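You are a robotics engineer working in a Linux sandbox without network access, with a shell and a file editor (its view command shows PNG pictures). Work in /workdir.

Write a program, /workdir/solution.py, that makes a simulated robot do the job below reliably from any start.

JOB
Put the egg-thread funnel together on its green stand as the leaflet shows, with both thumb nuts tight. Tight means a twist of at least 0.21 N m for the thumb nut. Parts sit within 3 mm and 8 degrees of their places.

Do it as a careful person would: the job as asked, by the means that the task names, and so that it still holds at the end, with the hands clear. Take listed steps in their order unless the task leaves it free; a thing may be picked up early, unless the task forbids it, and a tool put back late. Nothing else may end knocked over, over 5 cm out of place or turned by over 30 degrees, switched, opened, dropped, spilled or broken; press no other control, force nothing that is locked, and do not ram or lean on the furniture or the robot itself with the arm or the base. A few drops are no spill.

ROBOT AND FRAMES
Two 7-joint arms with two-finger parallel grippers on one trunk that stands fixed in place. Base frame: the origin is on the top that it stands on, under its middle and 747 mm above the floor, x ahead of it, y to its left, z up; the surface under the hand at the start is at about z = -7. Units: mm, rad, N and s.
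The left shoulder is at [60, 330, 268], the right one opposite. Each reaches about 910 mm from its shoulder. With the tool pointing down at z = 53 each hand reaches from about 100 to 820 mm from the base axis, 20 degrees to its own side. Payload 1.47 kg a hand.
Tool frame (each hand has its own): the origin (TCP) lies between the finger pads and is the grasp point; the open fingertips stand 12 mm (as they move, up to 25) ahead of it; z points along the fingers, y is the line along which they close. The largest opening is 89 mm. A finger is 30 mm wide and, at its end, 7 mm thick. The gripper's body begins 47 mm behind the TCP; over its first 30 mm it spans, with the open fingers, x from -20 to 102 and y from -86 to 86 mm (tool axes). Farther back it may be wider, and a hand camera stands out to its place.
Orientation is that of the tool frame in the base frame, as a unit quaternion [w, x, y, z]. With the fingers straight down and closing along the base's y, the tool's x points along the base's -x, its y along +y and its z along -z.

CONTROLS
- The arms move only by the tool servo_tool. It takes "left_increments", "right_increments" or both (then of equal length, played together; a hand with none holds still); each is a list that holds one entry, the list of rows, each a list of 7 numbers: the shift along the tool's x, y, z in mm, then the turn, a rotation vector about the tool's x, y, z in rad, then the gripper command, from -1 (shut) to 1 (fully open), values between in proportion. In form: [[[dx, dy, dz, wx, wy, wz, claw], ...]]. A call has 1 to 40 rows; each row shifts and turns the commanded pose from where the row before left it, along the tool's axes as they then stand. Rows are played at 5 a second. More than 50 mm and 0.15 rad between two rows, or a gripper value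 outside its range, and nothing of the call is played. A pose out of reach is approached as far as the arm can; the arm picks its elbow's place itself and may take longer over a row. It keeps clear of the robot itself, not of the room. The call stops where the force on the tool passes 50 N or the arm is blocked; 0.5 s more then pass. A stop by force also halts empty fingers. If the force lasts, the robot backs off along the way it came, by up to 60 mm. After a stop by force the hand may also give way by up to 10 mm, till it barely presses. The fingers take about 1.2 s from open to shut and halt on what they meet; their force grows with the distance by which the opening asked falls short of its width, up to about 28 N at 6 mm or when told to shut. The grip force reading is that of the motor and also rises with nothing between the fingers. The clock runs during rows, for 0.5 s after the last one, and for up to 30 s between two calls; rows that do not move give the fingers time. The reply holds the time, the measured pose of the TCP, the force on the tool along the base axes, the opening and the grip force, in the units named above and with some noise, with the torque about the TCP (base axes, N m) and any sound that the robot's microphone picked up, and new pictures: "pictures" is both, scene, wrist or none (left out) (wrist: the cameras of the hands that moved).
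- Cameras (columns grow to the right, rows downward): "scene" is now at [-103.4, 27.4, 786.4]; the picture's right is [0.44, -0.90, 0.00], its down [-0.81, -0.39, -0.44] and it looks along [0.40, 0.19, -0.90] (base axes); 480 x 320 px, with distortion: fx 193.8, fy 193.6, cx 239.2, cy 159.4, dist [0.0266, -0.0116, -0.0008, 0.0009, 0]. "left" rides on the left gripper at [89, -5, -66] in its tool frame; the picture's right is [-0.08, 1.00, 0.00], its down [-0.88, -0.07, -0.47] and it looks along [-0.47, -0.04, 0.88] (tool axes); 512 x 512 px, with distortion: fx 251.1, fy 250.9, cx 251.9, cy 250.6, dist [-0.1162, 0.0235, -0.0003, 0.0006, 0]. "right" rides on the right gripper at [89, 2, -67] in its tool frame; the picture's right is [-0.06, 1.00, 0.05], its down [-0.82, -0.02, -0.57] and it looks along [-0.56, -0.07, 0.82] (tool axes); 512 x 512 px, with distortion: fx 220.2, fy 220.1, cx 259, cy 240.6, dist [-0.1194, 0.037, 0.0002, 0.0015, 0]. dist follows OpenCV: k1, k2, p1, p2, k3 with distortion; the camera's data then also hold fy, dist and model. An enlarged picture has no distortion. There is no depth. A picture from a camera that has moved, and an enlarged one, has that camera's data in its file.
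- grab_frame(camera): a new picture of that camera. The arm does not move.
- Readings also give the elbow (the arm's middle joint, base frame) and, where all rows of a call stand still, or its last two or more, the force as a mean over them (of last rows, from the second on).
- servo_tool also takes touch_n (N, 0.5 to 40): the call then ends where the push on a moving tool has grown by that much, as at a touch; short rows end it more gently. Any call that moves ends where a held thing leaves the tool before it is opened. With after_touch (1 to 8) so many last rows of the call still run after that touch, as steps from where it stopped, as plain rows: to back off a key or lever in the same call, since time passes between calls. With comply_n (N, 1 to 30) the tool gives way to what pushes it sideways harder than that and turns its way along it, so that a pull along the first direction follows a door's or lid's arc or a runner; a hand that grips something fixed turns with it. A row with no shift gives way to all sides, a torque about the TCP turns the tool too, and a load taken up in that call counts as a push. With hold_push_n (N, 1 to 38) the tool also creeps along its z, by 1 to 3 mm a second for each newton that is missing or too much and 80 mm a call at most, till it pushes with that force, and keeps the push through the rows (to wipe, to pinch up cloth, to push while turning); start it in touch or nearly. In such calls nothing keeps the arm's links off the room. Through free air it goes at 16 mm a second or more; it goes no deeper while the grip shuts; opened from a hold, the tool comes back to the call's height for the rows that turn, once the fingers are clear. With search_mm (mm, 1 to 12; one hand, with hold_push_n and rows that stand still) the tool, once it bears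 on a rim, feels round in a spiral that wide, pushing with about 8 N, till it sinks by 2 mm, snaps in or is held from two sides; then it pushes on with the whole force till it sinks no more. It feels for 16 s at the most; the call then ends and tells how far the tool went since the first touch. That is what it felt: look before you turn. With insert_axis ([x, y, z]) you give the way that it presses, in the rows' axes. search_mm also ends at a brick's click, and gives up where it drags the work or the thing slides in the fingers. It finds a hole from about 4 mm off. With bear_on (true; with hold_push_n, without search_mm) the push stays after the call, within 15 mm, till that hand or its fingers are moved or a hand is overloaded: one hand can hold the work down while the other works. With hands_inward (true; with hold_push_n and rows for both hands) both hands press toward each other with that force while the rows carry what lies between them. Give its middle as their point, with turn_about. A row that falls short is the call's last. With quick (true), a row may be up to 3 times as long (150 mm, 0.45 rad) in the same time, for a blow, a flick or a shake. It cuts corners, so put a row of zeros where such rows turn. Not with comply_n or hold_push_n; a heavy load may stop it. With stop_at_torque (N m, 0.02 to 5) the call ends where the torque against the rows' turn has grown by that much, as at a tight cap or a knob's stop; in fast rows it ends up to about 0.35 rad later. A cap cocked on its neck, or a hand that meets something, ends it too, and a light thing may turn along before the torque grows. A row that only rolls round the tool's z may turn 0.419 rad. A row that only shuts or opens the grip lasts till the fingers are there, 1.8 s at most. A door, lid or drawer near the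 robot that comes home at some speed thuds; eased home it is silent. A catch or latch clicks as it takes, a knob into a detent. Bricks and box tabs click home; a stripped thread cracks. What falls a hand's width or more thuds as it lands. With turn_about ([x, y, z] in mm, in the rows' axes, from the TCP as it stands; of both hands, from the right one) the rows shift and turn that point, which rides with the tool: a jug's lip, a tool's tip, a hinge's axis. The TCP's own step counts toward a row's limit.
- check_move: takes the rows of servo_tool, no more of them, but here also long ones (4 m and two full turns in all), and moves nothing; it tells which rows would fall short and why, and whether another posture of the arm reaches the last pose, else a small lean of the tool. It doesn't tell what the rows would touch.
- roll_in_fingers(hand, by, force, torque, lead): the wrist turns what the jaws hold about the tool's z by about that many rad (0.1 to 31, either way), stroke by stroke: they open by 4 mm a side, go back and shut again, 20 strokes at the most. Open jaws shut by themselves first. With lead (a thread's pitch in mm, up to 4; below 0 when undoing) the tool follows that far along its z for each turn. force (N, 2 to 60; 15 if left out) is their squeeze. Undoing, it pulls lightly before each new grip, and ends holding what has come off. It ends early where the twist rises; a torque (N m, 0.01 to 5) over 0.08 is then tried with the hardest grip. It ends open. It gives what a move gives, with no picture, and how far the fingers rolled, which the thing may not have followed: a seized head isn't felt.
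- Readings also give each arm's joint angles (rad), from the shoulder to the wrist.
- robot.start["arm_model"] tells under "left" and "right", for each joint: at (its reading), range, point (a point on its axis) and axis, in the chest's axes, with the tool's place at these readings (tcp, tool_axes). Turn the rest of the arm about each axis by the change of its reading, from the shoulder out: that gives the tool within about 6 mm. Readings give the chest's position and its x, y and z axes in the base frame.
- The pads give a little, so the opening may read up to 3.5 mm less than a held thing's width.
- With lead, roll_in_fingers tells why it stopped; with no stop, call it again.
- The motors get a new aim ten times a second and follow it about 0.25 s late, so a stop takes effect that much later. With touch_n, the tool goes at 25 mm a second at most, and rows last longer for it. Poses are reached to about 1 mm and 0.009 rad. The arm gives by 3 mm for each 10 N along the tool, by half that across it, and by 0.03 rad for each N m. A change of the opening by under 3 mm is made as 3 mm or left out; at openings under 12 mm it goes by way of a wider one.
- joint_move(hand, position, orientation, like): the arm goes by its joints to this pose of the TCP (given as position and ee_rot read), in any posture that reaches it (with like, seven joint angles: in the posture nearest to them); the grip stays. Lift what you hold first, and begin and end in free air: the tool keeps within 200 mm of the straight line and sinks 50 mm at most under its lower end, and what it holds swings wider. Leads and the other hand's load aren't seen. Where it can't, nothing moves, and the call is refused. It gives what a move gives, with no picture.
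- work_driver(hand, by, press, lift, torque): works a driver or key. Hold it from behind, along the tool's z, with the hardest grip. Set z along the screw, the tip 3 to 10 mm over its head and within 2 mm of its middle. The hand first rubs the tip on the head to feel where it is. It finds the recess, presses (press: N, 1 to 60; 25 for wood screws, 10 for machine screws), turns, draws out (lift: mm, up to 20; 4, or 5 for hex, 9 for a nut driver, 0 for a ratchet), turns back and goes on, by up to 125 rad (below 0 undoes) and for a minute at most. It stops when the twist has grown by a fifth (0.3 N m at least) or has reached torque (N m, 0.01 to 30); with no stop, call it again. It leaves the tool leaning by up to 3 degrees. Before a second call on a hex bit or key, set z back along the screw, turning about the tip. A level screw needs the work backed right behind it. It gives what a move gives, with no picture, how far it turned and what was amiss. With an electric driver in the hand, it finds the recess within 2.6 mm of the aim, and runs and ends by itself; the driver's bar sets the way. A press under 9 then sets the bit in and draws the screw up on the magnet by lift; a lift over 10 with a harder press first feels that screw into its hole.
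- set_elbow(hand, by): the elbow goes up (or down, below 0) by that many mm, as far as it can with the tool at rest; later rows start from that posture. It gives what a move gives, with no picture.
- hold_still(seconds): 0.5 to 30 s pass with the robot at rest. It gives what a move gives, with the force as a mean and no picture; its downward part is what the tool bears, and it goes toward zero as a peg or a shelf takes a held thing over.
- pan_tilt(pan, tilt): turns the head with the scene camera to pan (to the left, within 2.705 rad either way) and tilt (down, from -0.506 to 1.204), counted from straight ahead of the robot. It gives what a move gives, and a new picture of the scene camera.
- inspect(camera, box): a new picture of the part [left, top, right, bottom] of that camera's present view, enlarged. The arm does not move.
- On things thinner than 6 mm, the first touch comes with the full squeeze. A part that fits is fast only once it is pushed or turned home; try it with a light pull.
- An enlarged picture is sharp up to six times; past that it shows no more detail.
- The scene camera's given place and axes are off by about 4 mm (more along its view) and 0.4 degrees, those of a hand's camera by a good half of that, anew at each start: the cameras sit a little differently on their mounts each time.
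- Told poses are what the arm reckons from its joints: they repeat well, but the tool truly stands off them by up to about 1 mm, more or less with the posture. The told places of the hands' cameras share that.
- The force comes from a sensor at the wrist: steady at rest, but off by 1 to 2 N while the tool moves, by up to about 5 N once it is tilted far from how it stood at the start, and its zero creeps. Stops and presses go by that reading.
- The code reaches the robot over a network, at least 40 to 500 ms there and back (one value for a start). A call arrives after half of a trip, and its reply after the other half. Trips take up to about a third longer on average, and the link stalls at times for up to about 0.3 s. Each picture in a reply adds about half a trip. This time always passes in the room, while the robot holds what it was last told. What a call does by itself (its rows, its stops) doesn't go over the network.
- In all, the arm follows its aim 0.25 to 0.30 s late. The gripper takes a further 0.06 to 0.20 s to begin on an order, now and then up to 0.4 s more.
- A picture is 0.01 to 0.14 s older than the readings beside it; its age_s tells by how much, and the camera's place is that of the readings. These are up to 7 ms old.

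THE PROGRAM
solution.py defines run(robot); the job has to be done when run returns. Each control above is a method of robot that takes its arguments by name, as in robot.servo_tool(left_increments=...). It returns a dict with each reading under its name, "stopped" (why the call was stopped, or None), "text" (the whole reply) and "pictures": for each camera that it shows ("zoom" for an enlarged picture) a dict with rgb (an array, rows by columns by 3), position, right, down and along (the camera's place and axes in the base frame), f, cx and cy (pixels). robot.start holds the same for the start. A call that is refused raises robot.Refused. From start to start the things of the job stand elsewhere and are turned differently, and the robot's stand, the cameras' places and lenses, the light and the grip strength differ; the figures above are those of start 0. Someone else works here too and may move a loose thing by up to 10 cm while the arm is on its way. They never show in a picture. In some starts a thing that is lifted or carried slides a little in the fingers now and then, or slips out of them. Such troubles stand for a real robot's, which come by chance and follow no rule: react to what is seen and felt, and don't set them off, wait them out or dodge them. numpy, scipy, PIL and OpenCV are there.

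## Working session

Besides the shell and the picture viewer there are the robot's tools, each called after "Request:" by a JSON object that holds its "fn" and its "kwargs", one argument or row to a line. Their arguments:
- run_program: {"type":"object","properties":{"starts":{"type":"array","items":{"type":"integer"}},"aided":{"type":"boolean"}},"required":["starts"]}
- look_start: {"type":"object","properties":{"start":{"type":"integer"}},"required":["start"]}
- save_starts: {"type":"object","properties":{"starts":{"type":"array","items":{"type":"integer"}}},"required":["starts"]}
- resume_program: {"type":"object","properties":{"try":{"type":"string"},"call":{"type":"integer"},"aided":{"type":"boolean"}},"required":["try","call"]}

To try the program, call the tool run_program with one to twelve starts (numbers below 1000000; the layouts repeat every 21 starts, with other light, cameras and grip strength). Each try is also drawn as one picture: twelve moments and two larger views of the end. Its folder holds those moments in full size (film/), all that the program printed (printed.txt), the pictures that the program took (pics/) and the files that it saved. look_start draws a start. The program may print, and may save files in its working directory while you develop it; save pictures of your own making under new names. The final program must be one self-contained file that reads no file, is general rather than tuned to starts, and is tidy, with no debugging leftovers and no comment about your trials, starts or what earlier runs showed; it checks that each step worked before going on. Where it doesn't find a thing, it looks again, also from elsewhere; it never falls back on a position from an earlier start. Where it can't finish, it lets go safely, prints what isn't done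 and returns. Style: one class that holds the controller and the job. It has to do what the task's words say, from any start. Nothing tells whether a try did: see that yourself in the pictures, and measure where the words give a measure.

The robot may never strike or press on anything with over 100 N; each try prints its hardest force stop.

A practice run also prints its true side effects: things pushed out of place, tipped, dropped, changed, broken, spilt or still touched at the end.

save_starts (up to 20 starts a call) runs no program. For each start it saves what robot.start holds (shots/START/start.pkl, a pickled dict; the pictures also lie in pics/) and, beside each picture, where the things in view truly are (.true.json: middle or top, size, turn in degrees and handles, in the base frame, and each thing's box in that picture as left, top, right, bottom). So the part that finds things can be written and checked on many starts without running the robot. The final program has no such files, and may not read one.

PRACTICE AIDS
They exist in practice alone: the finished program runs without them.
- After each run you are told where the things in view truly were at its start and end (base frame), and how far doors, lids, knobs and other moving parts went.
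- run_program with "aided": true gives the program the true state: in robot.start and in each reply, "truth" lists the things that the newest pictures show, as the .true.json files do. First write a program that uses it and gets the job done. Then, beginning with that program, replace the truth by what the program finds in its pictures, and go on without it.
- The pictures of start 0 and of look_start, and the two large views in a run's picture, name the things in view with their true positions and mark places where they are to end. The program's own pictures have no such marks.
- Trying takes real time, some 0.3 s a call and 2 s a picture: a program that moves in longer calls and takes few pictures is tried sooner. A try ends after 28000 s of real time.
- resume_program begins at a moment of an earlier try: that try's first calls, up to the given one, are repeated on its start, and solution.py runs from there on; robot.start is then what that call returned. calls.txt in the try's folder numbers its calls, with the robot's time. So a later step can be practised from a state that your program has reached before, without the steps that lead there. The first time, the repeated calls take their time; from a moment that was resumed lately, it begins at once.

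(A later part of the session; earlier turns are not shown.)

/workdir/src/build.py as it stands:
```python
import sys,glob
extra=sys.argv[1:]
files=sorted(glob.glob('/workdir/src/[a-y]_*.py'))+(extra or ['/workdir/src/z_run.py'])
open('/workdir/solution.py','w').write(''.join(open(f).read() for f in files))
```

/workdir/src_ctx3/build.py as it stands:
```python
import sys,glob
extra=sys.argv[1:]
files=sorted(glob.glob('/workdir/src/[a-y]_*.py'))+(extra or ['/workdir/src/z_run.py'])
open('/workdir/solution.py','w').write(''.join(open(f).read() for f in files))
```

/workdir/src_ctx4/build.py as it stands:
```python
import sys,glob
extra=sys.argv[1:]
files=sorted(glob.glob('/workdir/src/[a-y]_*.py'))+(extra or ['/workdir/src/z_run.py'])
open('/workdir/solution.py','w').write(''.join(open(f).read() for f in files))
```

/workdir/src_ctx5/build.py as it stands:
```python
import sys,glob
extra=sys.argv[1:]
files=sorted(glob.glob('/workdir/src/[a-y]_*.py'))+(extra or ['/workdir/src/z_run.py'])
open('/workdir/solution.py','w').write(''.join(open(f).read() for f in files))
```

```bash
cd /workdir && cat src/f_motion.py src/g_find.py
```

```text
class FunnelAssembler:
    """Drives the robot through the job. A step that goes wrong raises RuntimeError and is tried again."""

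    def __init__(self, robot):
        self.robot = robot
        self.readings = dict(robot.start)
        self.random = np.random.default_rng(0)
        self.arms = {hand: self.make_arm(hand) for hand in HANDS}
        self.table = shift(300, 0, 0)
        self.things, self.lost = [], []
        self.surveyed = self.stand_in_doubt = False
        self.attempt, self.failures = None, []

    def make_arm(self, hand):
        tool = self.tool(hand)
        chain = make_chain(self.readings["arm_model"][hand], np.array(self.readings["chest position"]))
        camera = make_view(hand, self.readings["pictures"][hand])
        return SimpleNamespace(chain=chain, aim=tool, claw=1.0, load=None, grip=None, sure=False, way_out=None,
                               parks=None, park_balls=None,
                               camera=camera, mount=inverse(tool) @ camera.eye, mount_error=shift())

    # Readings and plain moves

    def call(self, control, **arguments):
        reply = getattr(self.robot, control)(**arguments)
        self.readings.update(reply)
        return reply

    def tool(self, hand):
        pose = shift(*self.readings[hand + "_position"])
        pose[:3, :3] = Rotation.from_quat(np.roll(self.readings[hand + "_ee_rot"], -1)).as_matrix()
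        return pose

    def joints(self, hand):
        return np.array(self.readings[hand + "_joint angles"])

    def opening(self, hand):
        return self.readings[hand + "_grip_width"]

    def rows(self, hand, goal, step):
        """Rows that lead in a straight line from the commanded pose to the goal."""
        arm = self.arms[hand]
        change = inverse(arm.aim) @ goal
        offset, angle = change[:3, 3], turn_vector(change)
        count = int(np.clip(np.ceil(max(norm(offset) / step, norm(angle) / 0.14)), 1, 40))
        return [[*(offset @ turn(*angle * k / count)[:3, :3] / count).tolist(), *(angle / count).tolist(), arm.claw]
                for k in range(count)]

    def slide(self, hand, goal, step=20.0, touch=None):
        """Moves the tool straight to the goal. Tells whether it got there rather than stopping at a touch."""
        options = {"touch_n": touch} if touch else {}
        reply = self.call("servo_tool", **{hand + "_increments": [self.rows(hand, goal, step)]}, **options)
        error = (self.tool(hand) - goal)[:3, 3]
        missed = norm(error) > 4
        self.arms[hand].aim = self.tool(hand) if reply["stopped"] or missed else shift(*0.3 * error) @ goal
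        if reply["stopped"] and not (touch and "changed by as much" in reply["stopped"]):
            raise RuntimeError(f"the {hand} hand was stopped: {reply['stopped']}")
        if missed and not reply["stopped"]:
            raise RuntimeError(f"the {hand} hand fell short")
        return not reply["stopped"]

    def move_joints(self, hand, pose, joints):
        arm, orientation = self.arms[hand], np.roll(Rotation.from_matrix(pose[:3, :3]).as_quat(), 1)
        reply = self.call("joint_move", hand=hand, position=pose[:3, 3].tolist(), orientation=orientation.tolist(),
                          like=joints.tolist())
        arm.aim = self.tool(hand) if reply["stopped"] else pose
        if reply["stopped"]:
            raise RuntimeError(f"the {hand} arm was stopped: {reply['stopped']}")
        if unlike(arm.chain, self.joints(hand), joints)[0] > 0.5:
            raise RuntimeError(f"the {hand} arm took another posture")

    def set_opening(self, hand, width):
        arm = self.arms[hand]
        arm.claw = float(np.clip(width / 44.4 - 1, -1, 1))
        self.call("servo_tool", **{hand + "_increments": [[[0.0] * 6 + [arm.claw]]]})

    # Keeping clear

    def solids(self, *but):
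        """Everything that a hand may meet but the arms, as (shape, pose) pairs."""
        level = self.table[2, 3] if self.surveyed else 0.0
        fixed = [(MAST, shift()), (WALLS, self.table), (GROUND, shift(z=level))]
        fixed += [(ARM_FOOT, shift(*arm.chain.shoulder[:2])) for arm in self.arms.values()]
        held = [arm.load for arm in self.arms.values()]
        return fixed + [(thing.kind.shape, thing.pose) for thing in self.things
                        if not any(thing is other for other in (*but, *held))]

    def body(self, hand, joints=None):
        """Balls round a whole arm and its hand."""
        inner, outer, tool = arm_balls(self.arms[hand].chain, self.joints(hand) if joints is None else joints)
        tool = self.tool(hand) if joints is None else tool[0]
        return np.vstack([inner[0], outer[0], carried(tool, hand_balls(self.opening(hand)))])

    def gaps(self, hand, joints, balls, solids, other):
        """The clearance of each posture, with these balls on the tool and the other arm's balls where given."""
        inner, outer, tool = arm_balls(self.arms[hand].chain, joints)
        far = np.concatenate([outer, carried(tool, balls)], 1)
        moving = np.concatenate([inner[:, 8:], far], 1)
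        gaps = [clearance(moving, solids), ball_clearance(moving, other),
                ball_clearance(far[:, 10:], inner[:, :13]) + 5, ball_clearance(outer[:, 3:], inner[:, :13]) - 8]
        if not self.surveyed:
            gaps.append(np.min(far[..., 2] - far[..., 3], 1) - TALLEST)
        return np.min(gaps, 0)

    def tool_balls(self, hand):
        """Balls round a hand as it is and round what it holds."""
        arm = self.arms[hand]
        balls = [finger_balls(self.opening(hand))[::3], palm_balls(self.opening(hand))]
        if arm.load:
            balls.append(carried(arm.grip, as_balls(arm.load.kind)))
        return np.vstack(balls)

    def route(self, hand, goal, margin):
        """Postures that lead from the arm's present one to the goal through free air, or None.

        Trees of ways grow from both ends, first toward likely stops and then at random, till they meet.
        """
        chain, ends = self.arms[hand].chain, np.array([self.joints(hand), goal])
        room = self.tool_balls(hand), self.solids(), self.body(other_hand(hand))
        end_gaps = self.gaps(hand, ends, *room)

        def advance(a, b):
            path = np.linspace(a, b, int(apart(a, b) / 0.04) + 2)
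            need = np.minimum((end_gaps + 50 * apart(path[:, None], ends)).min(1) - 2, margin)
            free = self.gaps(hand, path, *room) >= need
            return b if free.all() else path[np.argmin(free) * 2 // 3]

        def grow(tree, target):
            way = min(tree, key=lambda way: apart(way[-1], target))
            tree.append(way + [advance(way[-1], target)])
            return tree[-1]

        def shortened(way):
            dense = way[:1] + [joints for a, b in zip(way, way[1:]) for joints in np.linspace(a, b, 4)[1:]]
            kept = [0]
            while kept[-1] < len(dense) - 1:
                kept.append(next(k for k in range(len(dense) - 1, 0, -1)
                                 if k == kept[-1] + 1 or advance(dense[kept[-1]], dense[k]) is dense[k]))
            return [dense[k] for k in kept]

        lifted = [nearest(chain, shift(z=rise) @ forward(chain, end)[3][0], end)
                  for rise in (50, 110, 180, 260) for end in ends]
        sweep, form, roll = grid(np.arange(-2.4, 1.7, 0.4), range(len(EASY_BENDS)), ends[:, 6])
        easy = easy_postures(sweep, *EASY_BENDS[form].T, 0, roll)
        targets = [goal] + [joints for joints in lifted if joints is not None]
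        distances = apart(easy[:, None], ends)
        targets += list(easy[np.argsort(distances @ [[1, 1, 3], [1, 3, 1]], 0)[:6].ravel()])
        targets += list(np.clip(self.random.normal(np.tile(ends, (40, 1)), 0.6), *(0.95 * chain.limits.T)))
        trees = [[ends[0]]], [[ends[1]]]
        for target, side in product(targets, (1, -1)):
            first = grow(trees[::side][0], target)
            second = grow(trees[::side][1], first[-1])
            if first[-1] is second[-1]:
                way = (first + second[-2::-1])[::side]
                return shortened(shortened(way[::-1])[::-1])[1:]
        return None

    def hop(self, hand, joints, refusals=2):
        """Takes an arm straight to a posture by its joints, in halves where that is a long way or is refused."""
        arm, start = self.arms[hand], self.joints(hand)
        tools = forward(arm.chain, np.linspace(start, joints, 8))[3]
        turning, heights = norm(turn_vector(inverse(tools[:-1]) @ tools[1:])).sum(), tools[:, 2, 3]
        if np.all(np.abs(joints - start) < LONGEST_HOP) and turning < 2.2 and heights.min() > heights[::7].min() - 35:
            try:
                return self.move_joints(hand, tools[-1], joints)
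            except self.robot.Refused:
                refusals -= 1
        if refusals < 0:
            raise RuntimeError(f"the {hand} arm refuses its way")
        self.hop(hand, (start + joints) / 2, refusals)
        self.hop(hand, joints, refusals)

    def travel(self, hand, goal):
        stops = self.route(hand, goal, 25) or self.route(hand, goal, 10)
        if not stops:
            raise RuntimeError(f"no free way for the {hand} arm")
        for joints in stops:
            self.hop(hand, joints)

    def choose_parks(self):
        """Gives each arm postures of rest, first those that are turned as far to its own side as there is room."""
        sweep, form = grid(np.arange(-2.4, 0.5, 0.2), range(3))
        choices = easy_postures(sweep, *EASY_BENDS[form].T)
        for hand, arm in self.arms.items():
            gaps = self.gaps(hand, choices, palm_balls(89), self.solids(), MAST_BALLS)
            order = np.argsort(3 * np.abs(sweep + 1.6) + form - np.minimum(gaps, 45))
            arm.parks = choices[order[:max(np.sum(gaps > 30), 1)]]
            inner, outer, tool = arm_balls(arm.chain, arm.parks)
            arm.park_balls = np.concatenate([inner, outer, carried(tool, palm_balls(89))], 1)

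    def park_gaps(self, hand, joints):
        """How far each park of the other arm is from this one in all of these postures."""
        inner, outer, tool = arm_balls(self.arms[hand].chain, joints)
        busy = np.concatenate([inner, outer, carried(tool, palm_balls(60))], 1)
        return ball_clearance(self.arms[other_hand(hand)].park_balls, busy.reshape(-1, 4))

    def park(self, hand, gaps=0.0):
        """Sends an arm to the best of its parks, given their gaps from the other arm's work."""
        arm = self.arms[hand]
        there = unlike(arm.chain, arm.parks, self.joints(hand)) < 0.3
        merit = np.minimum(gaps, 80) - 0.5 * np.arange(len(arm.parks))
        if not there[np.argmax(merit + 20 * there)]:
            self.travel(hand, arm.parks[np.argmax(merit)])

    # Looking

    def view(self, camera, picture):
        balls = [self.body(hand)[:-2 if hand == camera else None] for hand in HANDS]
        loads = [(arm.load.kind.shape, self.tool(hand) @ arm.grip) for hand, arm in self.arms.items() if arm.load]
        view = make_view(camera, picture, np.vstack(balls + [MAST_BALLS]), loads)
        if camera in HANDS:
            view.eye = view.eye @ self.arms[camera].mount_error
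        return view

    def look(self, hand, thing=None):
        """A view from a hand's camera, enlarged round a thing if one is given and it is small in the picture."""
        arm = self.arms[hand]
        if thing:
            arm.camera.eye = self.tool(hand) @ arm.mount
            uv = pixels(arm.camera, placed(thing.pose, skin(thing.kind.shape, 10)))
            side = max(1.8 * np.ptp(uv, axis=0).max(), 90)
            if side < 300:
                corner = np.clip((uv.min(0) + uv.max(0) - side) / 2, 0, arm.camera.size - side)
                reply = self.call("inspect", camera=hand, box=np.r_[corner, corner + side].astype(int).tolist())
                return self.view(hand, reply["pictures"]["zoom"])
        return self.view(hand, self.call("grab_frame", camera=hand)["pictures"][hand])

    def find_table(self):
        pictures = [self.call("pan_tilt", pan=pan, tilt=1.1)["pictures"]["scene"] for pan in (-0.6, 0.6)]
        views = [self.view("scene", picture) for picture in pictures]
        for view in views:
            read_colours(view, self.table)
        found = search(TABLE, FLAT, views, shift(325), (225, 500), 1)
        if not found:
            raise RuntimeError("the table wasn't found")
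        self.table = found[0][1] @ turn(z=np.pi * (found[0][1][0, 0] < 0))

    def outlooks(self, hand, spots):
        """Random postures high over the table, their cameras' places, and which of the spots each would show."""
        arm, other = self.arms[hand], self.body(other_hand(hand))
        spans = (-2.4, 1.7), (-1.1, 0.3), (1.3, 2.6), (-0.6, 0.6), (-2.8, 2.8)
        joints = easy_postures(*(self.random.uniform(*span, 900) for span in spans))
        joints = joints[self.gaps(hand, joints, self.tool_balls(hand), self.solids(), other) > 30]
        inner, outer, tools = arm_balls(arm.chain, joints)
        eyes, shows = tools @ arm.mount, []
        for eye, balls in zip(eyes, np.concatenate([inner, outer], 1)):
            (x, y, z), way = local(eye, spots).T, eye[:3, 3] - spots
            shows.append((np.abs(x) < 0.8 * z) & (np.abs(y + 0.3 * z) < 0.5 * z) & (norm(way) < 600)
                         & (unit(way)[:, 2] > 0.72)
                         & ~behind_balls(eye[:3, 3], spots, np.vstack([balls, other[:27], MAST_BALLS]), 8))
        return joints, eyes[:, :3, 3], np.array(shows)

    def survey(self, area, radius):
        """Views from above, so chosen that each spot within reach in an area shows from two sides."""
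        x, y = grid(np.linspace(-390, 390, 27), np.linspace(-625, 625, 43))
        spots = placed(self.table, np.c_[x, y, 0 * x + 8])
        reach = np.min([norm((spots - arm.chain.shoulder)[:, :2]) for arm in self.arms.values()], 0)
        spots = spots[(reach < 680) & (reach > 65) & (norm(local(area, spots)) < radius)]
        worth, views = np.full(len(spots), 3.0), []
        for hand in HANDS:
            self.park(other_hand(hand))
            joints, eyes, shows = self.outlooks(hand, spots)
            shows[:, spots[:, 1] < 0] &= hand == "right"
            while (shows @ worth).max() > 27:
                best = np.argmax(shows @ worth / (3 + norm((joints - self.joints(hand)) * JOINT_WEIGHTS)))
                seen = shows[best].copy()
                shows[norm(eyes - eyes[best]) < 120] &= ~seen
                with suppress(RuntimeError):
                    self.travel(hand, joints[best])
                    views.append(self.look(hand))
                    worth[seen] //= 3
        return views


    # Finding the things

    def of_kind(self, kind):
        return [thing for thing in self.things if thing.kind is kind]

    def screens(self, *but):
        """Everything that may hide something from a camera but what the views themselves know of."""
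        return self.solids(*but)[3:]

    def guesses(self, kind, views, area, reach, count):
        """Scores and rough poses for a kind of thing. The plate rest is mostly hidden under what lies on it."""
        if kind is not REST:
            return [guess for rest in kind.rests for guess in search(kind, rest, views, area, reach, count)]
        under = [shift(z=area[2, 3] - thing.pose[2, 3]) @ thing.pose
                 for thing in self.of_kind(PLATE) + self.of_kind(GASKET)]
        return [(0.5, shift(*np.mean(under, 0)[:3, 3] - pose[:3, 3]) @ pose @ turn(z=yaw) @ shift(x))
                for pose in under for yaw, x in zip(*grid(np.linspace(-0.3, 0.3, 5), (-12, 0, 12)))]

    def candidates(self, kind, views, guesses, slack):
        """A rating and a thing, fitted to the views, for each guess."""
        scene, rated = self.screens(), []
        for score, pose in guesses:
            thing = make_thing(kind, pose)
            fit([thing], views, scene, slack, np.array([0.5, 0.25, 0.1]) * kind.grain)
            rated.append((score + 2 * thing.support, thing))
        return rated

    def adopt(self, candidates, count):
        """Adds so many of the best candidates to the known things, but none that is inside another. Returns them."""
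        found = []
        for rating, thing in sorted(candidates, key=lambda pair: -pair[0]):
            core, rims = np.r_[middle(thing) + 2 * UP, 2].reshape(1, 1, 4), carried(thing.pose, as_balls(thing.kind))
            alike = [(other.kind.shape, other.pose) for other in self.of_kind(thing.kind)]
            if len(found) < count and rating > 1 and clearance(core, self.screens()) > 0 and clearance(rims, alike) > -2.5:
                found.append(thing)
                self.things.append(thing)
        return found

    def missing(self, kind):
        return sum(entry is kind for entry in INVENTORY) - len(self.of_kind(kind))

    def prepare(self, views, known):
        """Readies views for a search by colour that leaves the known solids out."""
        for view in views:
            read_colours(view, self.table)
        for shape, pose in known:
            cover(views, shape, pose)

    def identify(self, kinds, views, area, reach=WHOLE_TABLE):
        """Adds to the known things those of these kinds that are missing and that the views show in an area."""
        self.prepare(views, self.screens())
        for kind in filter(self.missing, kinds):
            guesses = self.guesses(kind, views, area, reach, 4 * self.missing(kind))
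            candidates = self.candidates(kind, views, guesses, LOOSE if kind is LEAFLET else LEVEL)
            for thing in self.adopt(candidates, self.missing(kind)):
                cover(views, kind.shape, thing.pose)

    def calibrate(self, views, slack):
        """Finds how the cameras sit on the hands from the things in many views."""
        things = [thing for thing in self.things if thing.kind not in (LEAFLET, REST, SPOUT)]
        errors = fit(things, views, self.screens(*things), slack, (2.5, 1.5, 0.8), mount_slack=np.repeat((2.5, 0.004), 3))
        for hand, arm in self.arms.items():
            arm.mount_error = arm.mount_error @ errors[hand]

    def settle(self, thing, limit=np.inf):
        """Puts a thing at the height of the way of resting that it is nearest to, if that is within the limit."""
        height = thing.pose[2, 3] - self.table[2, 3]
        rest = min(thing.kind.rests, key=lambda rest: abs(rest[2, 3] - height) + 50 * abs(rest - thing.pose)[2, 2])
        rise = rest[2, 3] - height
        thing.pose = levelled(thing.kind, shift(z=rise * (abs(rise) < limit)) @ thing.pose)

    def feel_table(self):
        """Takes the table's level by touching it with the fingertips."""
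        for spot in self.free_spots():
            hand = HANDS[int(spot[1, 3] < 0)]
            tool = shift(*spot[:3, 3]) @ turn(y=np.pi) @ shift(z=-fingertip(self.opening(hand)))
            found = self.stance(hand, shift(z=np.linspace(0, HOVER, 4)) @ tool, self.solids())
            if found:
                self.go_to(Move(hand, tool, FLAT, None, None, *found))
                self.arms[hand].way_out = self.arms[hand].aim
                self.slide(hand, shift(z=8) @ tool)
                if not self.slide(hand, shift(z=-8) @ tool, 1.5, touch=2):
                    self.table[2, 3] += (self.tool(hand) - tool)[2, 3]
                return self.withdraw(hand)

    def close_ups(self, thing):
        """Views of a thing from close above, by each hand in three turns."""
        views = []
        for hand, yaw in product(HANDS, (-2.1, 0, 2.1)):
            tool = shift(*thing.pose[:3, 3] + 185 * UP) @ turn(z=yaw) @ turn(y=np.pi)
            found = self.stance(hand, np.array([tool, tool]), self.solids())
            with suppress(RuntimeError):
                if found:
                    self.go_to(Move(hand, tool, FLAT, None, None, *found))
                    views.append(self.look(hand))
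        return views

    def take_stock(self):
        """Looks the table over for the things, twice if some don't show, and measures where they are."""
        self.things, self.surveyed, views = [], False, []
        for hand in HANDS:
            self.slide(hand, shift(z=max(345 - self.tool(hand)[2, 3], 0)) @ self.tool(hand), 40)
            self.set_opening(hand, 30)
        self.find_table()
        self.choose_parks()
        self.table[2, 3] = -5
        for _ in range(2):
            if len(self.things) < len(INVENTORY):
                views += self.survey(self.table, 1000)
                self.identify((LEAFLET, STAND, GASKET, FUNNEL, PLATE, RACK, PAN, SIEVE, LID), views, self.table)
                if len(self.things) < 5:
                    raise RuntimeError("too few things were found")
                self.calibrate(views, LEVEL)
                on_table = [thing for thing in self.things if thing.kind.rests[-1] is FLAT]
                self.table[2, 3] = np.median([thing.pose[2, 3] for thing in on_table])
                self.identify((REST, NUT, SPOUT), views, self.table)
        self.surveyed = True
        self.feel_table()
        for thing in self.things:
            if thing.kind is not LEAFLET:
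                self.settle(thing)
        self.calibrate(views + [view for stand in self.of_kind(STAND) for view in self.close_ups(stand)], RESTING)
        return True

    def levels(self, place, radius):
        """Heights over the table of the tops round a place, on which something may have come to lie."""
        rims = [local(place, placed(pose, skin([band], 50)))
                for shape, pose in self.screens() for band in shape if not band.hole]
        return np.array([rim[:, 2].max() for rim in rims if norm(rim[:, :2]).min() < radius and rim[:, 2].max() < 200])

    def find_again(self, kind, pose=None):
        """Looks for a missing thing, on the table and on other things, first round where it was last and then all over."""
        places = [] if pose is None else [(shift(*pose[:2, 3], self.table[2, 3]), 190, (160, 160))]
        for place, radius, reach in places + [(self.table, 1000, WHOLE_TABLE)]:
            views = self.survey(place, radius)
            self.prepare(views, self.screens())
            candidates = self.candidates(kind, views, self.guesses(kind, views, place, reach, 4), LEVEL)
            self.prepare(views, [(LEAFLET.shape, leaflet.pose) for leaflet in self.of_kind(LEAFLET)])
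            raised = [guess for level in np.unique(np.round(self.levels(place, radius) / kind.grain)) * kind.grain
                      for guess in search(kind, kind.rests[0], views, shift(z=level) @ place, reach, 4)]
            raised = sorted(raised, key=lambda guess: -guess[0])[:16] + ([] if pose is None else [(0.5, pose)])
            for thing in self.adopt(candidates + self.candidates(kind, views, raised, LOOSE), 1):
                return self.settle(thing, 3)
        raise RuntimeError(f"the {kind.name} wasn't found")

    def assembly(self):
        return [thing for thing in self.things if thing.seated or thing.kind is STAND]

    def move_assembly(self, change):
        for thing in self.assembly():
            thing.pose = change @ thing.pose

    def find_assembly(self):
        """Looks for the stand round where it was, and takes what sits on it along."""
        assembly, before = self.assembly(), self.of_kind(STAND)[0].pose
        views, known = self.survey(before, 250), self.things
        self.things = [thing for thing in known if not any(thing is part for part in assembly)]
        self.identify([STAND], views, before, (140, 140))
        found, self.things, self.stand_in_doubt = self.of_kind(STAND), known, False
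        for stand in found:
            self.settle(stand)
            reversed_ends = dot(stand.pose[:3, 0], before[:3, 0]) < 0
            self.move_assembly(stand.pose @ turn(z=np.pi * reversed_ends) @ inverse(before))
```

```bash
cd /workdir && cat src/h_plan.py src/d_sight.py src/e_fit.py
```

```text
    # Planning

    def columns(self):
        """The room round the arms' columns that the robot keeps the hands out of."""
        return [(ARM_COLUMN, shift(*arm.chain.shoulder[:2])) for arm in self.arms.values()]

    def misgivings(self, tools, *hands):
        """How often something has gone wrong for these hands at tool poses like these."""
        return sum((norm((tools - pose)[..., :3, 3]) < 30) & (norm((tools - pose)[..., :3, :3]).max(-1) < 0.25)
                   for hand, pose in self.failures if hand in hands)

    def stance(self, hand, path, solids):
        """The easiest clear postures along a straight path of tool poses and their cost, or None."""
        chain = self.arms[hand].chain
        joints = postures(chain, path[0])
        joints = joints[np.argsort(strain(chain, joints))[:60]]
        if not len(joints):
            return None
        room = palm_balls(60)[6:], solids, self.arms[other_hand(hand)].park_balls[0, :8]
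        gaps = self.gaps(hand, joints, *room)
        costs = strain(chain, joints) + 15 / np.maximum(gaps, 1)
        handicap = max(norm(path[0, :2, 3] - chain.shoulder[:2]) - 420, 0) / 100
        handicap += 2 * self.misgivings(path[0], hand) ** 2
        for first in joints[np.argsort(costs + 1000 * (gaps < 6))[:min(np.sum(gaps >= 6), 9):3]]:
            way = [first]
            for pose in path[1:]:
                way.append(nearest(chain, pose, way[-1]) if way[-1] is not None else None)
            if way[-1] is not None and np.abs(np.diff(way, axis=0)).max() < 0.5:
                way = np.array(way)
                gap = min(self.gaps(hand, way, *room).min(), self.park_gaps(hand, way).max() - 14)
                if gap >= 6:
                    return way, strain(chain, way).max() + 15 / gap + handicap + 3 * max(1.1 - way[:, 3].min(), 0)
        return None

    def grips(self, thing, skew):
        """Cost, tool pose and opening of each grip that has room at a thing, with the hand turned askew to it."""
        grip, near = thing.kind.grip, self.solids(thing) + self.columns()
        poses, costs = holds(grip)
        point = placed(thing.pose, grip.heights[0] * UP)[0]
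        tools = shift(*point) @ turn(z=skew) @ shift(*-point) @ thing.pose @ poses
        fits = clearance(carried(poses, finger_balls(grip.width + 1)), [(thing.kind.shape, FLAT)]) > -0.5
        fits &= (tools[:, 2, 2] < -0.35) & (np.abs(tools[:, 2, 1]) < 0.3)
        if not fits.any():
            return []
        choices, tools, costs = [], tools[fits], (costs + 2 * self.misgivings(tools, *HANDS))[fits] + 6 * abs(skew)
        for play, cost in ((16, 0), (8, 1.5), (28, 1.5), (44, 2))[:4 if skew else 2]:
            balls = carried(tools, gripping_balls(grip.width + play, grip.width))
            fingers = carried(tools, finger_balls(grip.width + play))
            clear = (clearance(balls, near) > 1.2) & (clearance(fingers, [(thing.kind.shape, thing.pose)]) > 2.5)
            total = costs + cost + 5 / np.maximum(clearance(balls, near[:2] + near[3:]), 1)
            choices += [(total[i], tools[i], grip.width + play) for i in np.flatnonzero(clear)]
        return sorted(choices, key=lambda choice: choice[0])

    def grasps(self, thing):
        """Ways to pick a thing up, roughly the best first."""
        solids = self.solids(thing)
        for cost, tool, opening in (choice for skew in thing.kind.grip.skews for choice in self.grips(thing, skew)):
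            hold, balls = inverse(thing.pose) @ tool, gripping_balls(opening, thing.kind.grip.width)
            load = carried(inverse(hold), as_balls(thing.kind))
            for way in HOVER * unit(np.array([UP, UP - tool[:3, 2], -tool[:3, 2]])):
                path = shift(*np.outer(way, np.linspace(0, 1, 10))) @ tool
                if (clearance(carried(path[1:], balls), solids + self.columns()).min() > 2
                        and clearance(carried(path[1:], load), solids).min() > -1.5):
                    for hand in HANDS:
                        found = self.stance(hand, path[::3], solids)
                        if found:
                            yield Move(hand, hold, thing.pose, opening, way, found[0], cost + found[1])
                    break

    def placing(self, thing, hand, hold, seats, entry, drop):
        """The best way to bring a thing that is held like this down to one of these seats, or None."""
        grip, solids = thing.kind.grip, self.solids(thing)
        opening = grip.width + (6 if thing.kind is SPOUT else 14)
        balls, near = gripping_balls(opening, grip.squeezed or grip.width), solids + self.columns()
        best_roll, rolling = (-STROKE / 2 * self.arms[hand].chain.side, 1) if thing.kind is NUT else (0, 0.1)
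        rises, best = np.arange(0, drop + 0.1, 1.5), None
        for seat in seats:
            clear = clearance(carried(shift(z=rises) @ seat @ hold, balls), near) > 0.7
            rise = rises[np.argmax(clear)]
            path = shift(z=np.linspace(rise, entry + CLEAR, 7)) @ seat @ hold
            if clear.any() and clearance(carried(path, balls), near).min() > 0.5:
                found = self.stance(hand, path[::3], solids)
                cost = found and found[1] + rise / 6 + rolling * (found[0][0, 6] - best_roll) ** 2
                if found and (best is None or cost < best.cost):
                    best = Move(hand, hold, seat, opening, rise * UP, found[0], cost)
        return best

    def seating(self, thing, hand, hold, step):
        """The best way to seat a part that is held like this, or None. A nut must lie on the tool's axis."""
        if step.kind is NUT and (hold[2, 2] > -0.995 or norm(hold[:2, 3]) > 3):
            return None
        yaws = np.linspace(0, 2 * np.pi, 16 if is_round(step.kind) else 2, False)
        seats = self.of_kind(step.host)[0].pose @ step.seat @ turn(z=yaws)
        return self.placing(thing, hand, hold, seats, step.entry, step.drop)

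    def direct_grasp(self, thing, step, choices=4):
        """The best way to pick a part up from which it can go straight to its seat, or None."""
        plans = []
        for grasp in islice(self.grasps(thing), 60):
            seating = self.seating(thing, grasp.hand, grasp.hold, step)
            if seating:
                plans.append(grasp._replace(cost=grasp.cost + seating.cost))
            if len(plans) == choices:
                break
        return min(plans, key=lambda plan: plan.cost, default=None)

    def free_spots(self, *but):
        """Poses on the table that are far from everything and easy to reach, the best first."""
        x, y = grid(np.arange(-360, 361, 30), np.arange(-570, 571, 30))
        spots = self.table @ shift(x, y)
        room = clearance(carried(spots, np.array([(0, 0, 10, 0)])), self.solids(*but)[:2] + self.screens(*but), 130)
        reach = np.array([norm((spots[:, :3, 3] - arm.chain.shoulder)[:, :2]) for arm in self.arms.values()])
        merit = room - 0.5 * np.abs(reach.min(0) - 370) - 0.2 * np.maximum(reach.max(0) - 650, 0)
        chosen = []
        for i in np.argsort(-merit)[:150]:
            if room[i] > 45 and all(norm((spots[i] - spot)[:3, 3]) > 100 for spot in chosen):
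                chosen.append(spots[i])
        return chosen[:5]

    def laying_down(self, thing, hand, hold, step=None):
        """A way to lay a held thing on the table, or None. With a step, the new grip for it counts into the cost."""
        solids, held_at, best = self.solids(thing), thing.pose, None
        rolls = turn(z=np.linspace(0, 2 * np.pi, 8 if thing.kind is SPOUT else 1, False))
        for spot in self.free_spots(thing):
            poses = spot @ turn(z=np.linspace(0, 2 * np.pi, 8, False)) @ thing.kind.rests[0]
            poses = poses[clearance(carried(poses, as_balls(thing.kind)), solids[:2] + solids[3:]) > 20]
            moves = filter(None, (self.placing(thing, hand, hold, pose @ rolls, 0, 4) for pose in poses))
            for move in sorted(moves, key=lambda move: move.cost)[:4]:
                thing.pose = levelled(thing.kind, move.pose)
                grasp = self.direct_grasp(thing, step, 2) if step else move
                thing.pose = held_at
                if grasp and (best is None or move.cost + grasp.cost < best.cost):
                    best = move._replace(cost=move.cost + grasp.cost)
            if best and best.cost < 9:
                break
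        return best

    def plan_grasp(self, thing, step):
        """A way to pick a part up, for its seat if that is easy enough and else for laying it down elsewhere."""
        grasp = self.direct_grasp(thing, step)
        if grasp is None or grasp.cost > 10:
            for other in sorted(islice(self.grasps(thing), 8), key=lambda move: move.cost):
                worth_it = grasp is None or other.cost < grasp.cost - 7
                if worth_it and self.laying_down(thing, other.hand, other.hold, step):
                    return other
        if grasp is None:
            raise RuntimeError(f"no grip for the {thing.kind.name}")
        return grasp
# Pictures

def camera_pose(picture):
    pose = shift(*picture["position"])
    pose[:3, :3] = Rotation.from_matrix(np.c_[picture["right"], picture["down"], picture["along"]]).as_matrix()
    return pose


def make_view(camera, picture, robot_balls=None, loads=()):
    """A picture in logarithmic colours, with its camera's data and the robot and its loads as they stood."""
    rgb = np.asarray(picture["rgb"], np.float32)
    return SimpleNamespace(camera=camera, eye=camera_pose(picture), balls=robot_balls, loads=list(loads),
                           focal=np.array([picture["f"], picture.get("fy", picture["f"])]),
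                           middle=np.array([picture["cx"], picture["cy"]]),
                           lens=np.array(picture.get("dist", np.zeros(5)), float), size=np.array(rgb.shape[1::-1]),
                           tone=cv2.GaussianBlur(np.log(rgb + 15), (0, 0), 0.8), hue=None, free=None)


def pixels(view, points):
    """Where points fall in a view; those behind the camera or far to its side fall outside."""
    seen = local(view.eye, points)
    x, y = (seen[..., i] / np.maximum(seen[..., 2], 1e-3) for i in (0, 1))
    k1, k2, p1, p2, _ = view.lens
    square = np.minimum(x * x + y * y, 3.5)
    gain = 1 + k1 * square + k2 * square ** 2 + 2 * p1 * y + 2 * p2 * x
    return np.stack([x * gain + p2 * square, y * gain + p1 * square], -1) * view.focal + view.middle


def in_picture(view, uv, margin=3):
    return np.all((uv > margin) & (uv < view.size - 1 - margin), -1)


def sample(image, uv):
    uv = np.clip(uv, -9, 999).astype(np.float32)
    return cv2.remap(image, uv[..., 0], uv[..., 1], cv2.INTER_LINEAR, borderMode=cv2.BORDER_REPLICATE)


def behind_balls(eye, points, balls, margin=0.0):
    """Which of the points the balls hide from the eye."""
    centres = balls[:, :3] - eye
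    along = unit(points - eye) @ centres.T
    return np.any((along > 0) & (along < norm(points - eye)[:, None])
                  & (dot(centres, centres) - along ** 2 < (balls[:, 3] + margin) ** 2), 1)


def sight_lines(view, step):
    """Directions through the middles of a view's blocks of step x step pixels."""
    v, u = np.meshgrid(*(np.arange((step - 1) / 2, n, step) for n in view.size[::-1]), indexing="ij")
    matrix = np.array([[view.focal[0], 0, view.middle[0]], [0, view.focal[1], view.middle[1]], [0, 0, 1]])
    flat = cv2.undistortPoints(np.stack([u, v], -1).reshape(-1, 1, 2), matrix, view.lens).reshape(u.shape + (2,))
    return unit(np.dstack([flat, np.ones(u.shape)])) @ view.eye[:3, :3].T


# Finding things by colour

def read_colours(view, table):
    """Gives a view its hues, counted from the table's, and marks the pixels that the robot leaves free."""
    lines, eye = sight_lines(view, 4), view.eye[:3, 3]
    free = ~behind_balls(eye, eye + 3000 * lines.reshape(-1, 3), view.balls, 2).reshape(lines.shape[:2])
    ground = local(table, eye + lines * ((table[2, 3] - eye[2]) / np.minimum(lines[..., 2:], -1e-3)))
    view.hue = view.tone @ np.float32([[1 / 3, 1, -0.5], [1 / 3, 0, 1], [1 / 3, -1, -0.5]])
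    blocks = cv2.resize(view.hue, free.shape[::-1], interpolation=cv2.INTER_AREA)
    top = blocks[free & (distance(TABLE.shape, ground) < 1)]
    view.free = cv2.resize(np.float32(free * (len(top) > 200)), view.size, interpolation=cv2.INTER_NEAREST)
    if len(top) > 200:
        usual = np.median(top[top[:, 1] <= np.median(top[:, 1])], 0)
        for _ in range(5):
            usual = np.average(top, 0, np.exp(-np.sum(((top - usual) / (0.4, 0.15, 0.08)) ** 2, 1)) + 1e-9)
        view.hue -= np.float32(usual)


def cover(views, shape, pose):
    """Takes the pixels that a known solid fills out of the search."""
    for view in views:
        for band in shape:
            uv = pixels(view, placed(pose, skin([band._replace(hole=False)], 20)))
            if in_picture(view, uv, -50).any():
                outline = cv2.convexHull(np.int32(np.clip(uv, -5000, 5000).round()))
                cv2.polylines(cv2.fillConvexPoly(view.free, outline, 0), [outline], True, 0, 2)


def colour_layer(colour, views, points):
    """How much of a colour the views show at a sheet of points, on average."""
    total, weight = np.zeros((2,) + points.shape[:2], np.float32)
    low, high = np.float32(COLOURS[colour])
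    for view in views:
        excess = (view.hue - np.clip(view.hue, low, high)) / np.float32([0.25, 0.1, 0.05])
        uv = pixels(view, points)
        share = sample(view.free, uv) * in_picture(view, uv)
        total += share * sample(np.exp(-dot(excess, excess)), uv)
        weight += share
    return (total + 0.02) / (weight + 0.1)


def footprint(shape, rest, grain, count=70):
    """Points on top of a resting shape, close to its outline, and as many just outside it."""
    cell, shape = grain / 3, [band for band in shape if band.drawn]
    corners = placed(rest, skin(shape, grain))
    low, high = corners.min(0) - [2 * grain, 2 * grain, 0], corners.max(0) + [2 * grain, 2 * grain, 0]
    axes = [np.linspace(a, b, int((b - a) / cell) + 2) for a, b in zip(low, high)]
    points = np.stack(np.meshgrid(*axes, indexing="ij"), -1)
    solid = distance(shape, local(rest, points), holes=True) < cell / 4
    covered, top = solid.any(2), np.max(solid * (points[..., 2] - low[2]), 2) + low[2]
    outline = ndimage.binary_fill_holes(covered)
    nearest = ndimage.distance_transform_edt(~covered, return_indices=True)[1]
    points = np.dstack([points[:, :, 0, :2], top[tuple(nearest)]])
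    depth, away = ndimage.distance_transform_edt(outline), ndimage.distance_transform_edt(~outline)
    pick = np.random.default_rng(0).choice
    return pick(points[covered & (depth <= 5)], count), pick(points[(away > 1) & (away <= 5)], count)


def search(kind, rest, views, area, reach, count):
    """The likeliest poses of a resting thing by its colour in all views, within reach along an area's x and y."""
    cell = kind.grain / 3
    points = np.vstack(footprint(kind.shape, rest, kind.grain))
    signs = np.repeat([2, -2], len(points) // 2) / len(points)
    heights = np.round(points[:, 2] / kind.grain) * kind.grain
    radius = norm(points[:, :2]).max()
    pad = int(radius / cell) + 2
    rows, columns = (2 * np.array(reach) / cell).astype(int) + 1
    corner = area @ shift(-reach[0], -reach[1])
    x, y = np.meshgrid(cell * np.arange(-pad, rows + pad), cell * np.arange(-pad, columns + pad), indexing="ij")
    layers = {z: colour_layer(kind.colour, views, placed(corner, np.dstack([x, y, 0 * x + z]))) for z in set(heights)}
    best, best_yaw = np.full((rows, columns), -1, np.float32), np.zeros((rows, columns))
    for yaw in np.arange(0, 2 * np.pi, kind.grain / radius):
        score = np.zeros((rows, columns), np.float32)
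        offsets = np.round(placed(turn(z=yaw), points)[:, :2] / cell).astype(int) + pad
        for (i, j), z, sign in zip(offsets, heights, signs):
            score += np.float32(sign) * layers[z][i:i + rows, j:j + columns]
        best_yaw[score > best] = yaw
        best = np.maximum(best, score)
    peaks = np.argwhere((best == ndimage.maximum_filter(best, 7)) & (best > 0.1))
    peaks = sorted(map(tuple, peaks), key=lambda peak: -best[peak])[:count]
    return [(best[i, j], corner @ shift(cell * i, cell * j) @ turn(z=best_yaw[i, j]) @ rest) for i, j in peaks]


# Fitting things to edges

# How far a thing is likely to be off along and about three axes
RESTING = np.array([6, 6, 0.3, 1e-4, 1e-4, 0.15])
LEVEL = np.array([6, 6, 3, 1e-4, 1e-4, 0.15])
LOOSE = np.array([6, 6, 3, 0.1, 0.1, 0.15])
STANDING = np.array([3, 3, 0.7, 1e-4, 1e-4, 0.02])
SEATED = np.array([1, 1, 3, 0.02, 0.02, 0.01])
HELD = np.array([3, 0.7, 2, 0.015, 0.05, 0.03])


def hidden(shape, points, eye):
    """Which of the points a shape hides from the eye."""
    way = eye - points + 1e-9
    ends = (np.array(bounds(shape))[:, None] - points) / way
    first, last = np.maximum(ends.min(0).max(1), 0.7 / norm(way)), np.minimum(ends.max(0).min(1), 1)
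    crossed = first < last
    if crossed.any():
        along = first[crossed, None] + (last - first)[crossed, None] * np.linspace(0, 1, 32) ** 1.5
        probes = points[crossed, None] + along[..., None] * way[crossed, None]
        crossed[crossed] = np.any(distance(shape, probes, holes=True) < -0.3, 1)
    return crossed


def edges(shape, eye, step, pixel):
    """Points on those edges of a shape that face the eye, and their tangents."""
    found = []
    for band in shape:
        height, axis = band.z1 - band.z0, eye[:2] - (band.x, band.y)
        foot, normal = rim(band, step)
        rise, tangent = band.flare * normal + height * UP, cross(UP, normal)
        wall_seen = (dot(normal - UP * band.flare / height, eye - foot) > 0) != band.hole
        apart = np.abs(dot(rise, unit(cross(tangent, eye - foot)))) > 3 * pixel
        for end, points, face_seen in (("0", foot, eye[2] < band.z0), ("1", foot + rise, eye[2] > band.z1)):
            keep = (end in band.drawn) & ((wall_seen != face_seen) | wall_seen & (apart | band.hole))
            found.append((points[keep], tangent[keep]))
        lean = (band.corner + band.flare * (eye[2] - band.z0) / height) / norm(axis)
        if "s" in band.drawn and band.length == 2 * band.corner and not band.hole and abs(lean) < 1:
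            share = np.linspace(0, 1, 2 * max(2, int(height / step)) + 1)[1::2, None]
            for angle in np.arctan2(axis[1], axis[0]) + np.array([1, -1]) * np.arccos(lean):
                normal = np.array([np.cos(angle), np.sin(angle), 0])
                rise = band.flare * normal + height * UP
                found.append(((band.x, band.y, band.z0) + band.corner * normal + share * rise, unit(rise) + 0 * share))
    return [np.concatenate(part) for part in zip(*found)]


def visible_edges(view, thing, scene):
    """Points and tangents of the edges of a thing that neither it, the robot nor the (shape, pose) pairs hide."""
    shape, eye = thing.kind.shape, view.eye[:3, 3]
    pixel = norm(eye - middle(thing)) / view.focal[0]
    step = max(np.ptp(bounds(shape), axis=0).max() / 70, 2.5 * pixel)
    points, tangents = edges(shape, local(thing.pose, eye), step, pixel)
    points, tangents = placed(thing.pose, points), tangents @ thing.pose[:3, :3].T
    keep = in_picture(view, pixels(view, points), 5) & ~behind_balls(eye, points, view.balls, 1)
    for shape, pose in [(shape, thing.pose)] + view.loads + scene:
        if keep.any():
            keep[keep] = ~hidden(shape, local(pose, points[keep]), local(pose, eye))
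    return points[keep], tangents[keep]


def steps_across(view, points, tangents, spread):
    """For each edge point: pixels across its edge per mm, and offsets and strengths of nearby steps in colour."""
    uv = pixels(view, points)
    along = unit(pixels(view, points + 0.1 * tangents) - uv)
    across = along[:, ::-1] * (1, -1)
    slope = np.stack([dot(pixels(view, points + 0.1 * axis) - uv, across) / 0.1 for axis in np.eye(3)], -1)
    width = max(spread * np.median(norm(slope)), 0.9)
    offsets = np.arange(-int(5 * width) - 4, int(5 * width) + 5) / 2
    line = uv[:, None] + offsets[:, None] * across[:, None]
    before, profile, after = (sample(view.tone, line + side * along[:, None]) for side in (-1.2, 0, 1.2))
    profile = (before + profile + after) / 3
    change = norm(profile[:, 2:] - profile[:, :-2])
    a, b, c = change[:, :-2], change[:, 1:-1], change[:, 2:]
    strength = np.where((b > a) & (b >= c), np.maximum(b - 0.5 * norm(after - before)[:, 2:-2], 0), 0)
    offsets = offsets[2:-2] + 0.25 * (a - c) / np.minimum(a - 2 * b + c, -1e-9)
    best = np.argsort(-strength, 1)[:, :4]
    return slope, np.take_along_axis(offsets, best, 1), np.take_along_axis(strength, best, 1), width


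def twists(points, slope, centre, axes):
    """Pixels that edge points move for shifts along and turns about axes through a centre."""
    return np.c_[slope @ axes, cross(points - centre, slope) @ axes]


def fit(things, views, scene, slack, spreads, axes=np.eye(3), mount_slack=1e-6):
    """Moves things, within their slack along and about the axes, till their edges lie on those in the views.

    Each spread is one round's reach in mm. Sets each thing's support, the share of its edges that were
    found, and returns by how much the hand cameras seem to sit off their assumed places.
    """
    count = len(things) + len(HANDS)
    stiffness = np.r_[np.resize(slack, 6 * len(things)), np.resize(mount_slack, 12)] ** -2.0
    total, errors = np.zeros(6 * count), {hand: shift() for hand in HANDS}
    for spread in spreads:
        terms = []
        for i, thing in enumerate(things):
            others = scene + [(other.kind.shape, other.pose) for other in things if other is not thing]
            for view in views:
                points, tangents = visible_edges(view, thing, others) if in_sight(view, thing) else ((), ())
                if len(points) > 3:
                    slope, *steps = steps_across(view, points, tangents, spread)
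                    columns = np.r_[6 * i + np.arange(6), 6 * (len(things) + HANDS.index(view.camera)) + np.arange(6)]
                    terms.append((i, columns, *steps, np.c_[twists(points, slope, middle(thing), axes),
                                                            -twists(points, slope, view.eye[:3, 3], view.eye[:3, :3])]))
        change = np.zeros(6 * count)
        for _ in range(4):
            matrix, pull, found = np.diag(stiffness), -stiffness * (total + change), np.zeros((2, len(things)))
            for i, columns, offsets, strengths, width, moves in terms:
                misses = offsets - (moves @ change[columns])[:, None]
                weights = strengths ** 2 / (strengths ** 2 + 0.05 ** 2) * np.exp(-0.5 * (misses / width) ** 2)
                best = np.arange(len(misses)), np.argmax(weights * np.sqrt(strengths), 1)
                weighted = moves.T * weights[best] * 0.3 / (width ** 2 + 1)
                matrix[np.ix_(columns, columns)] += weighted @ moves
                pull[columns] += weighted @ misses[best]
                found[:, i] += weights[best].sum(), len(misses)
            change += np.linalg.solve(matrix, pull)
        total += change
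        for thing, step, matched, shown in zip(things, change.reshape(-1, 6), *found):
            centre = middle(thing)
            thing.pose = shift(*centre + axes @ step[:3]) @ turn(*axes @ step[3:]) @ shift(*-centre) @ thing.pose
            thing.support, thing.shown = matched / (shown + 5), shown
        for hand, step in zip(HANDS, change.reshape(-1, 6)[len(things):]):
            errors[hand] = errors[hand] @ shift(*step[:3]) @ turn(*step[3:])
            for view in views:
                view.eye = view.eye @ shift(*step[:3]) @ turn(*step[3:]) if view.camera == hand else view.eye
    return errors


def best_fit(kind, poses, views, scene, slack, axes=np.eye(3)):
    """The thing that fits the views best from one of these poses; later ones are tried only while it fits badly."""
    things = [make_thing(kind, pose) for pose in poses]
    for thing in things:
        if things[0].support < 0.55:
            fit([thing], views, scene, slack, np.array([0.35, 0.2, 0.1, 0.05]) * kind.grain, axes)
    return max(things, key=lambda thing: thing.support)


def in_sight(view, thing):
    """Whether a view may show a thing, and not from too flat an angle."""
    size, way = norm(np.ptp(bounds(thing.kind.shape), axis=0)) / 2, view.eye[:3, 3] - middle(thing)
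    near = in_picture(view, pixels(view, middle(thing)), -size * view.focal[0] / norm(way))
    return near and (norm(way) < 350 or unit(way)[2] > 0.6)
```

```bash
cd /workdir && export OMP_NUM_THREADS=1 OPENBLAS_NUM_THREADS=1 && python src/build.py && cat dev/fake.py | head -40 && (timeout 560 python dev/t10.py 0 1 2 3 4 5 6 7 8 9 > /tmp/t10a.txt 2>&1 & timeout 560 python dev/t10.py 10 11 12 13 14 15 16 17 18 19 > /tmp/t10b.txt 2>&1; wait); cat /tmp/t10a.txt /tmp/t10b.txt | grep -o -E "^[0-9]+|FAIL[^|]*|REGRASP[^)]*\)[a-z]*|[0-9]+ s$|Error.*" | tr '\n' ' '
```

```text
import glob,pickle,time,sys,json
import os; ALL='/tmp/all%d.py'%(os.getpid()%4); open(ALL,'w').write(''.join(open(f).read() for f in sorted(glob.glob('/workdir/src/[a-y]_*.py'))))
exec(open('/workdir/dev/lib.py').read())
exec(compile(open(ALL).read(),ALL,'exec'))
NAMES={n:{k.name:k for k in INVENTORY}[k.name] for n,k in NAMES.items()}
np.set_printoptions(precision=2,suppress=True,linewidth=200)
class Fake:
    class Refused(Exception): pass
    def __init__(s,n):
        s.start=pickle.load(open(f'/workdir/shots/{n}/start.pkl','rb')); s.st=dict(s.start); s.hops=0
        s.ch={h:make_chain(s.start['arm_model'][h],np.array(s.start['chest position'])) for h in HANDS}
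    def put(s,h,q,T=None):
        T=forward(s.ch[h],q)[3][0] if T is None else T
        s.st.update({h+'_joint angles':list(q),h+'_position':list(T[:3,3]),h+'_ee_rot':list(np.roll(Rotation.from_matrix(T[:3,:3]).as_quat(),1)),'stopped':None}); return dict(s.st)
    def joint_move(s,hand,position,orientation,like): s.hops+=1; return s.put(hand,np.array(like))
    def servo_tool(s,**a):
        h='left' if 'left_increments' in a else 'right'; q=np.array(s.st[h+'_joint angles']); T=shift(*s.st[h+'_position']); T[:3,:3]=Rotation.from_quat(np.roll(s.st[h+'_ee_rot'],-1)).as_matrix()
        for r in a[h+'_increments'][0]:
            T=T@shift(*r[:3])@turn(*r[3:6]); n=nearest(s.ch[h],T,q)
            if n is None: print('fake: no posture')
            else: q=n
        s.st[h+'_grip_width']=44.4*(r[6]+1); return s.put(h,q,T)
    def pan_tilt(s,**a): return dict(s.st)
    def grab_frame(s,**a): return dict(s.st)
0 REGRASP[170. 258.](l p44SKEW-0.4 9.9)spo 39 s 1 REGRASP[ 180. -332.](l p-11 3.7)nut 26 s 2 16 s 3 REGRASP[  95. -252.](l p-23 4.3)nut 24 s 4 14 s 5 16 s 6 15 s 7 17 s 8 15 s 9 15 s 10 REGRASP[  25. -444.](r p-23 4.2)nut 24 s 11 REGRASP[111. -42.](l p-23 1.0)nut 23 s 12 19 s 13 REGRASP[ 154. -293.](l p-23 3.6)nut 24 s 14 REGRASP[ 87. 196.](r p-11 1.8)nut 21 s 15 14 s 16 REGRASP[  82. -241.](l p-23 3.6)nut 23 s 17 REGRASP[ 95. 248.](l p60SKEW0.8 16.5)spo REGRASP[141.  -5.](r p37 3.6)spo 43 s 18 REGRASP[107. -14.](l p37 4.0)spo 29 s 19 REGRASP[94. 33.](r p44 4.3)spo REGRASP[176.  -4.](l p6 7.8)spo 43 s 
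```

```bash
cd /workdir && python src/build.py dev/dbg.py && cp -r src src_ctx6 && python -c "import ast;ast.parse(open('solution.py').read())"
```

```text
(no output)
```

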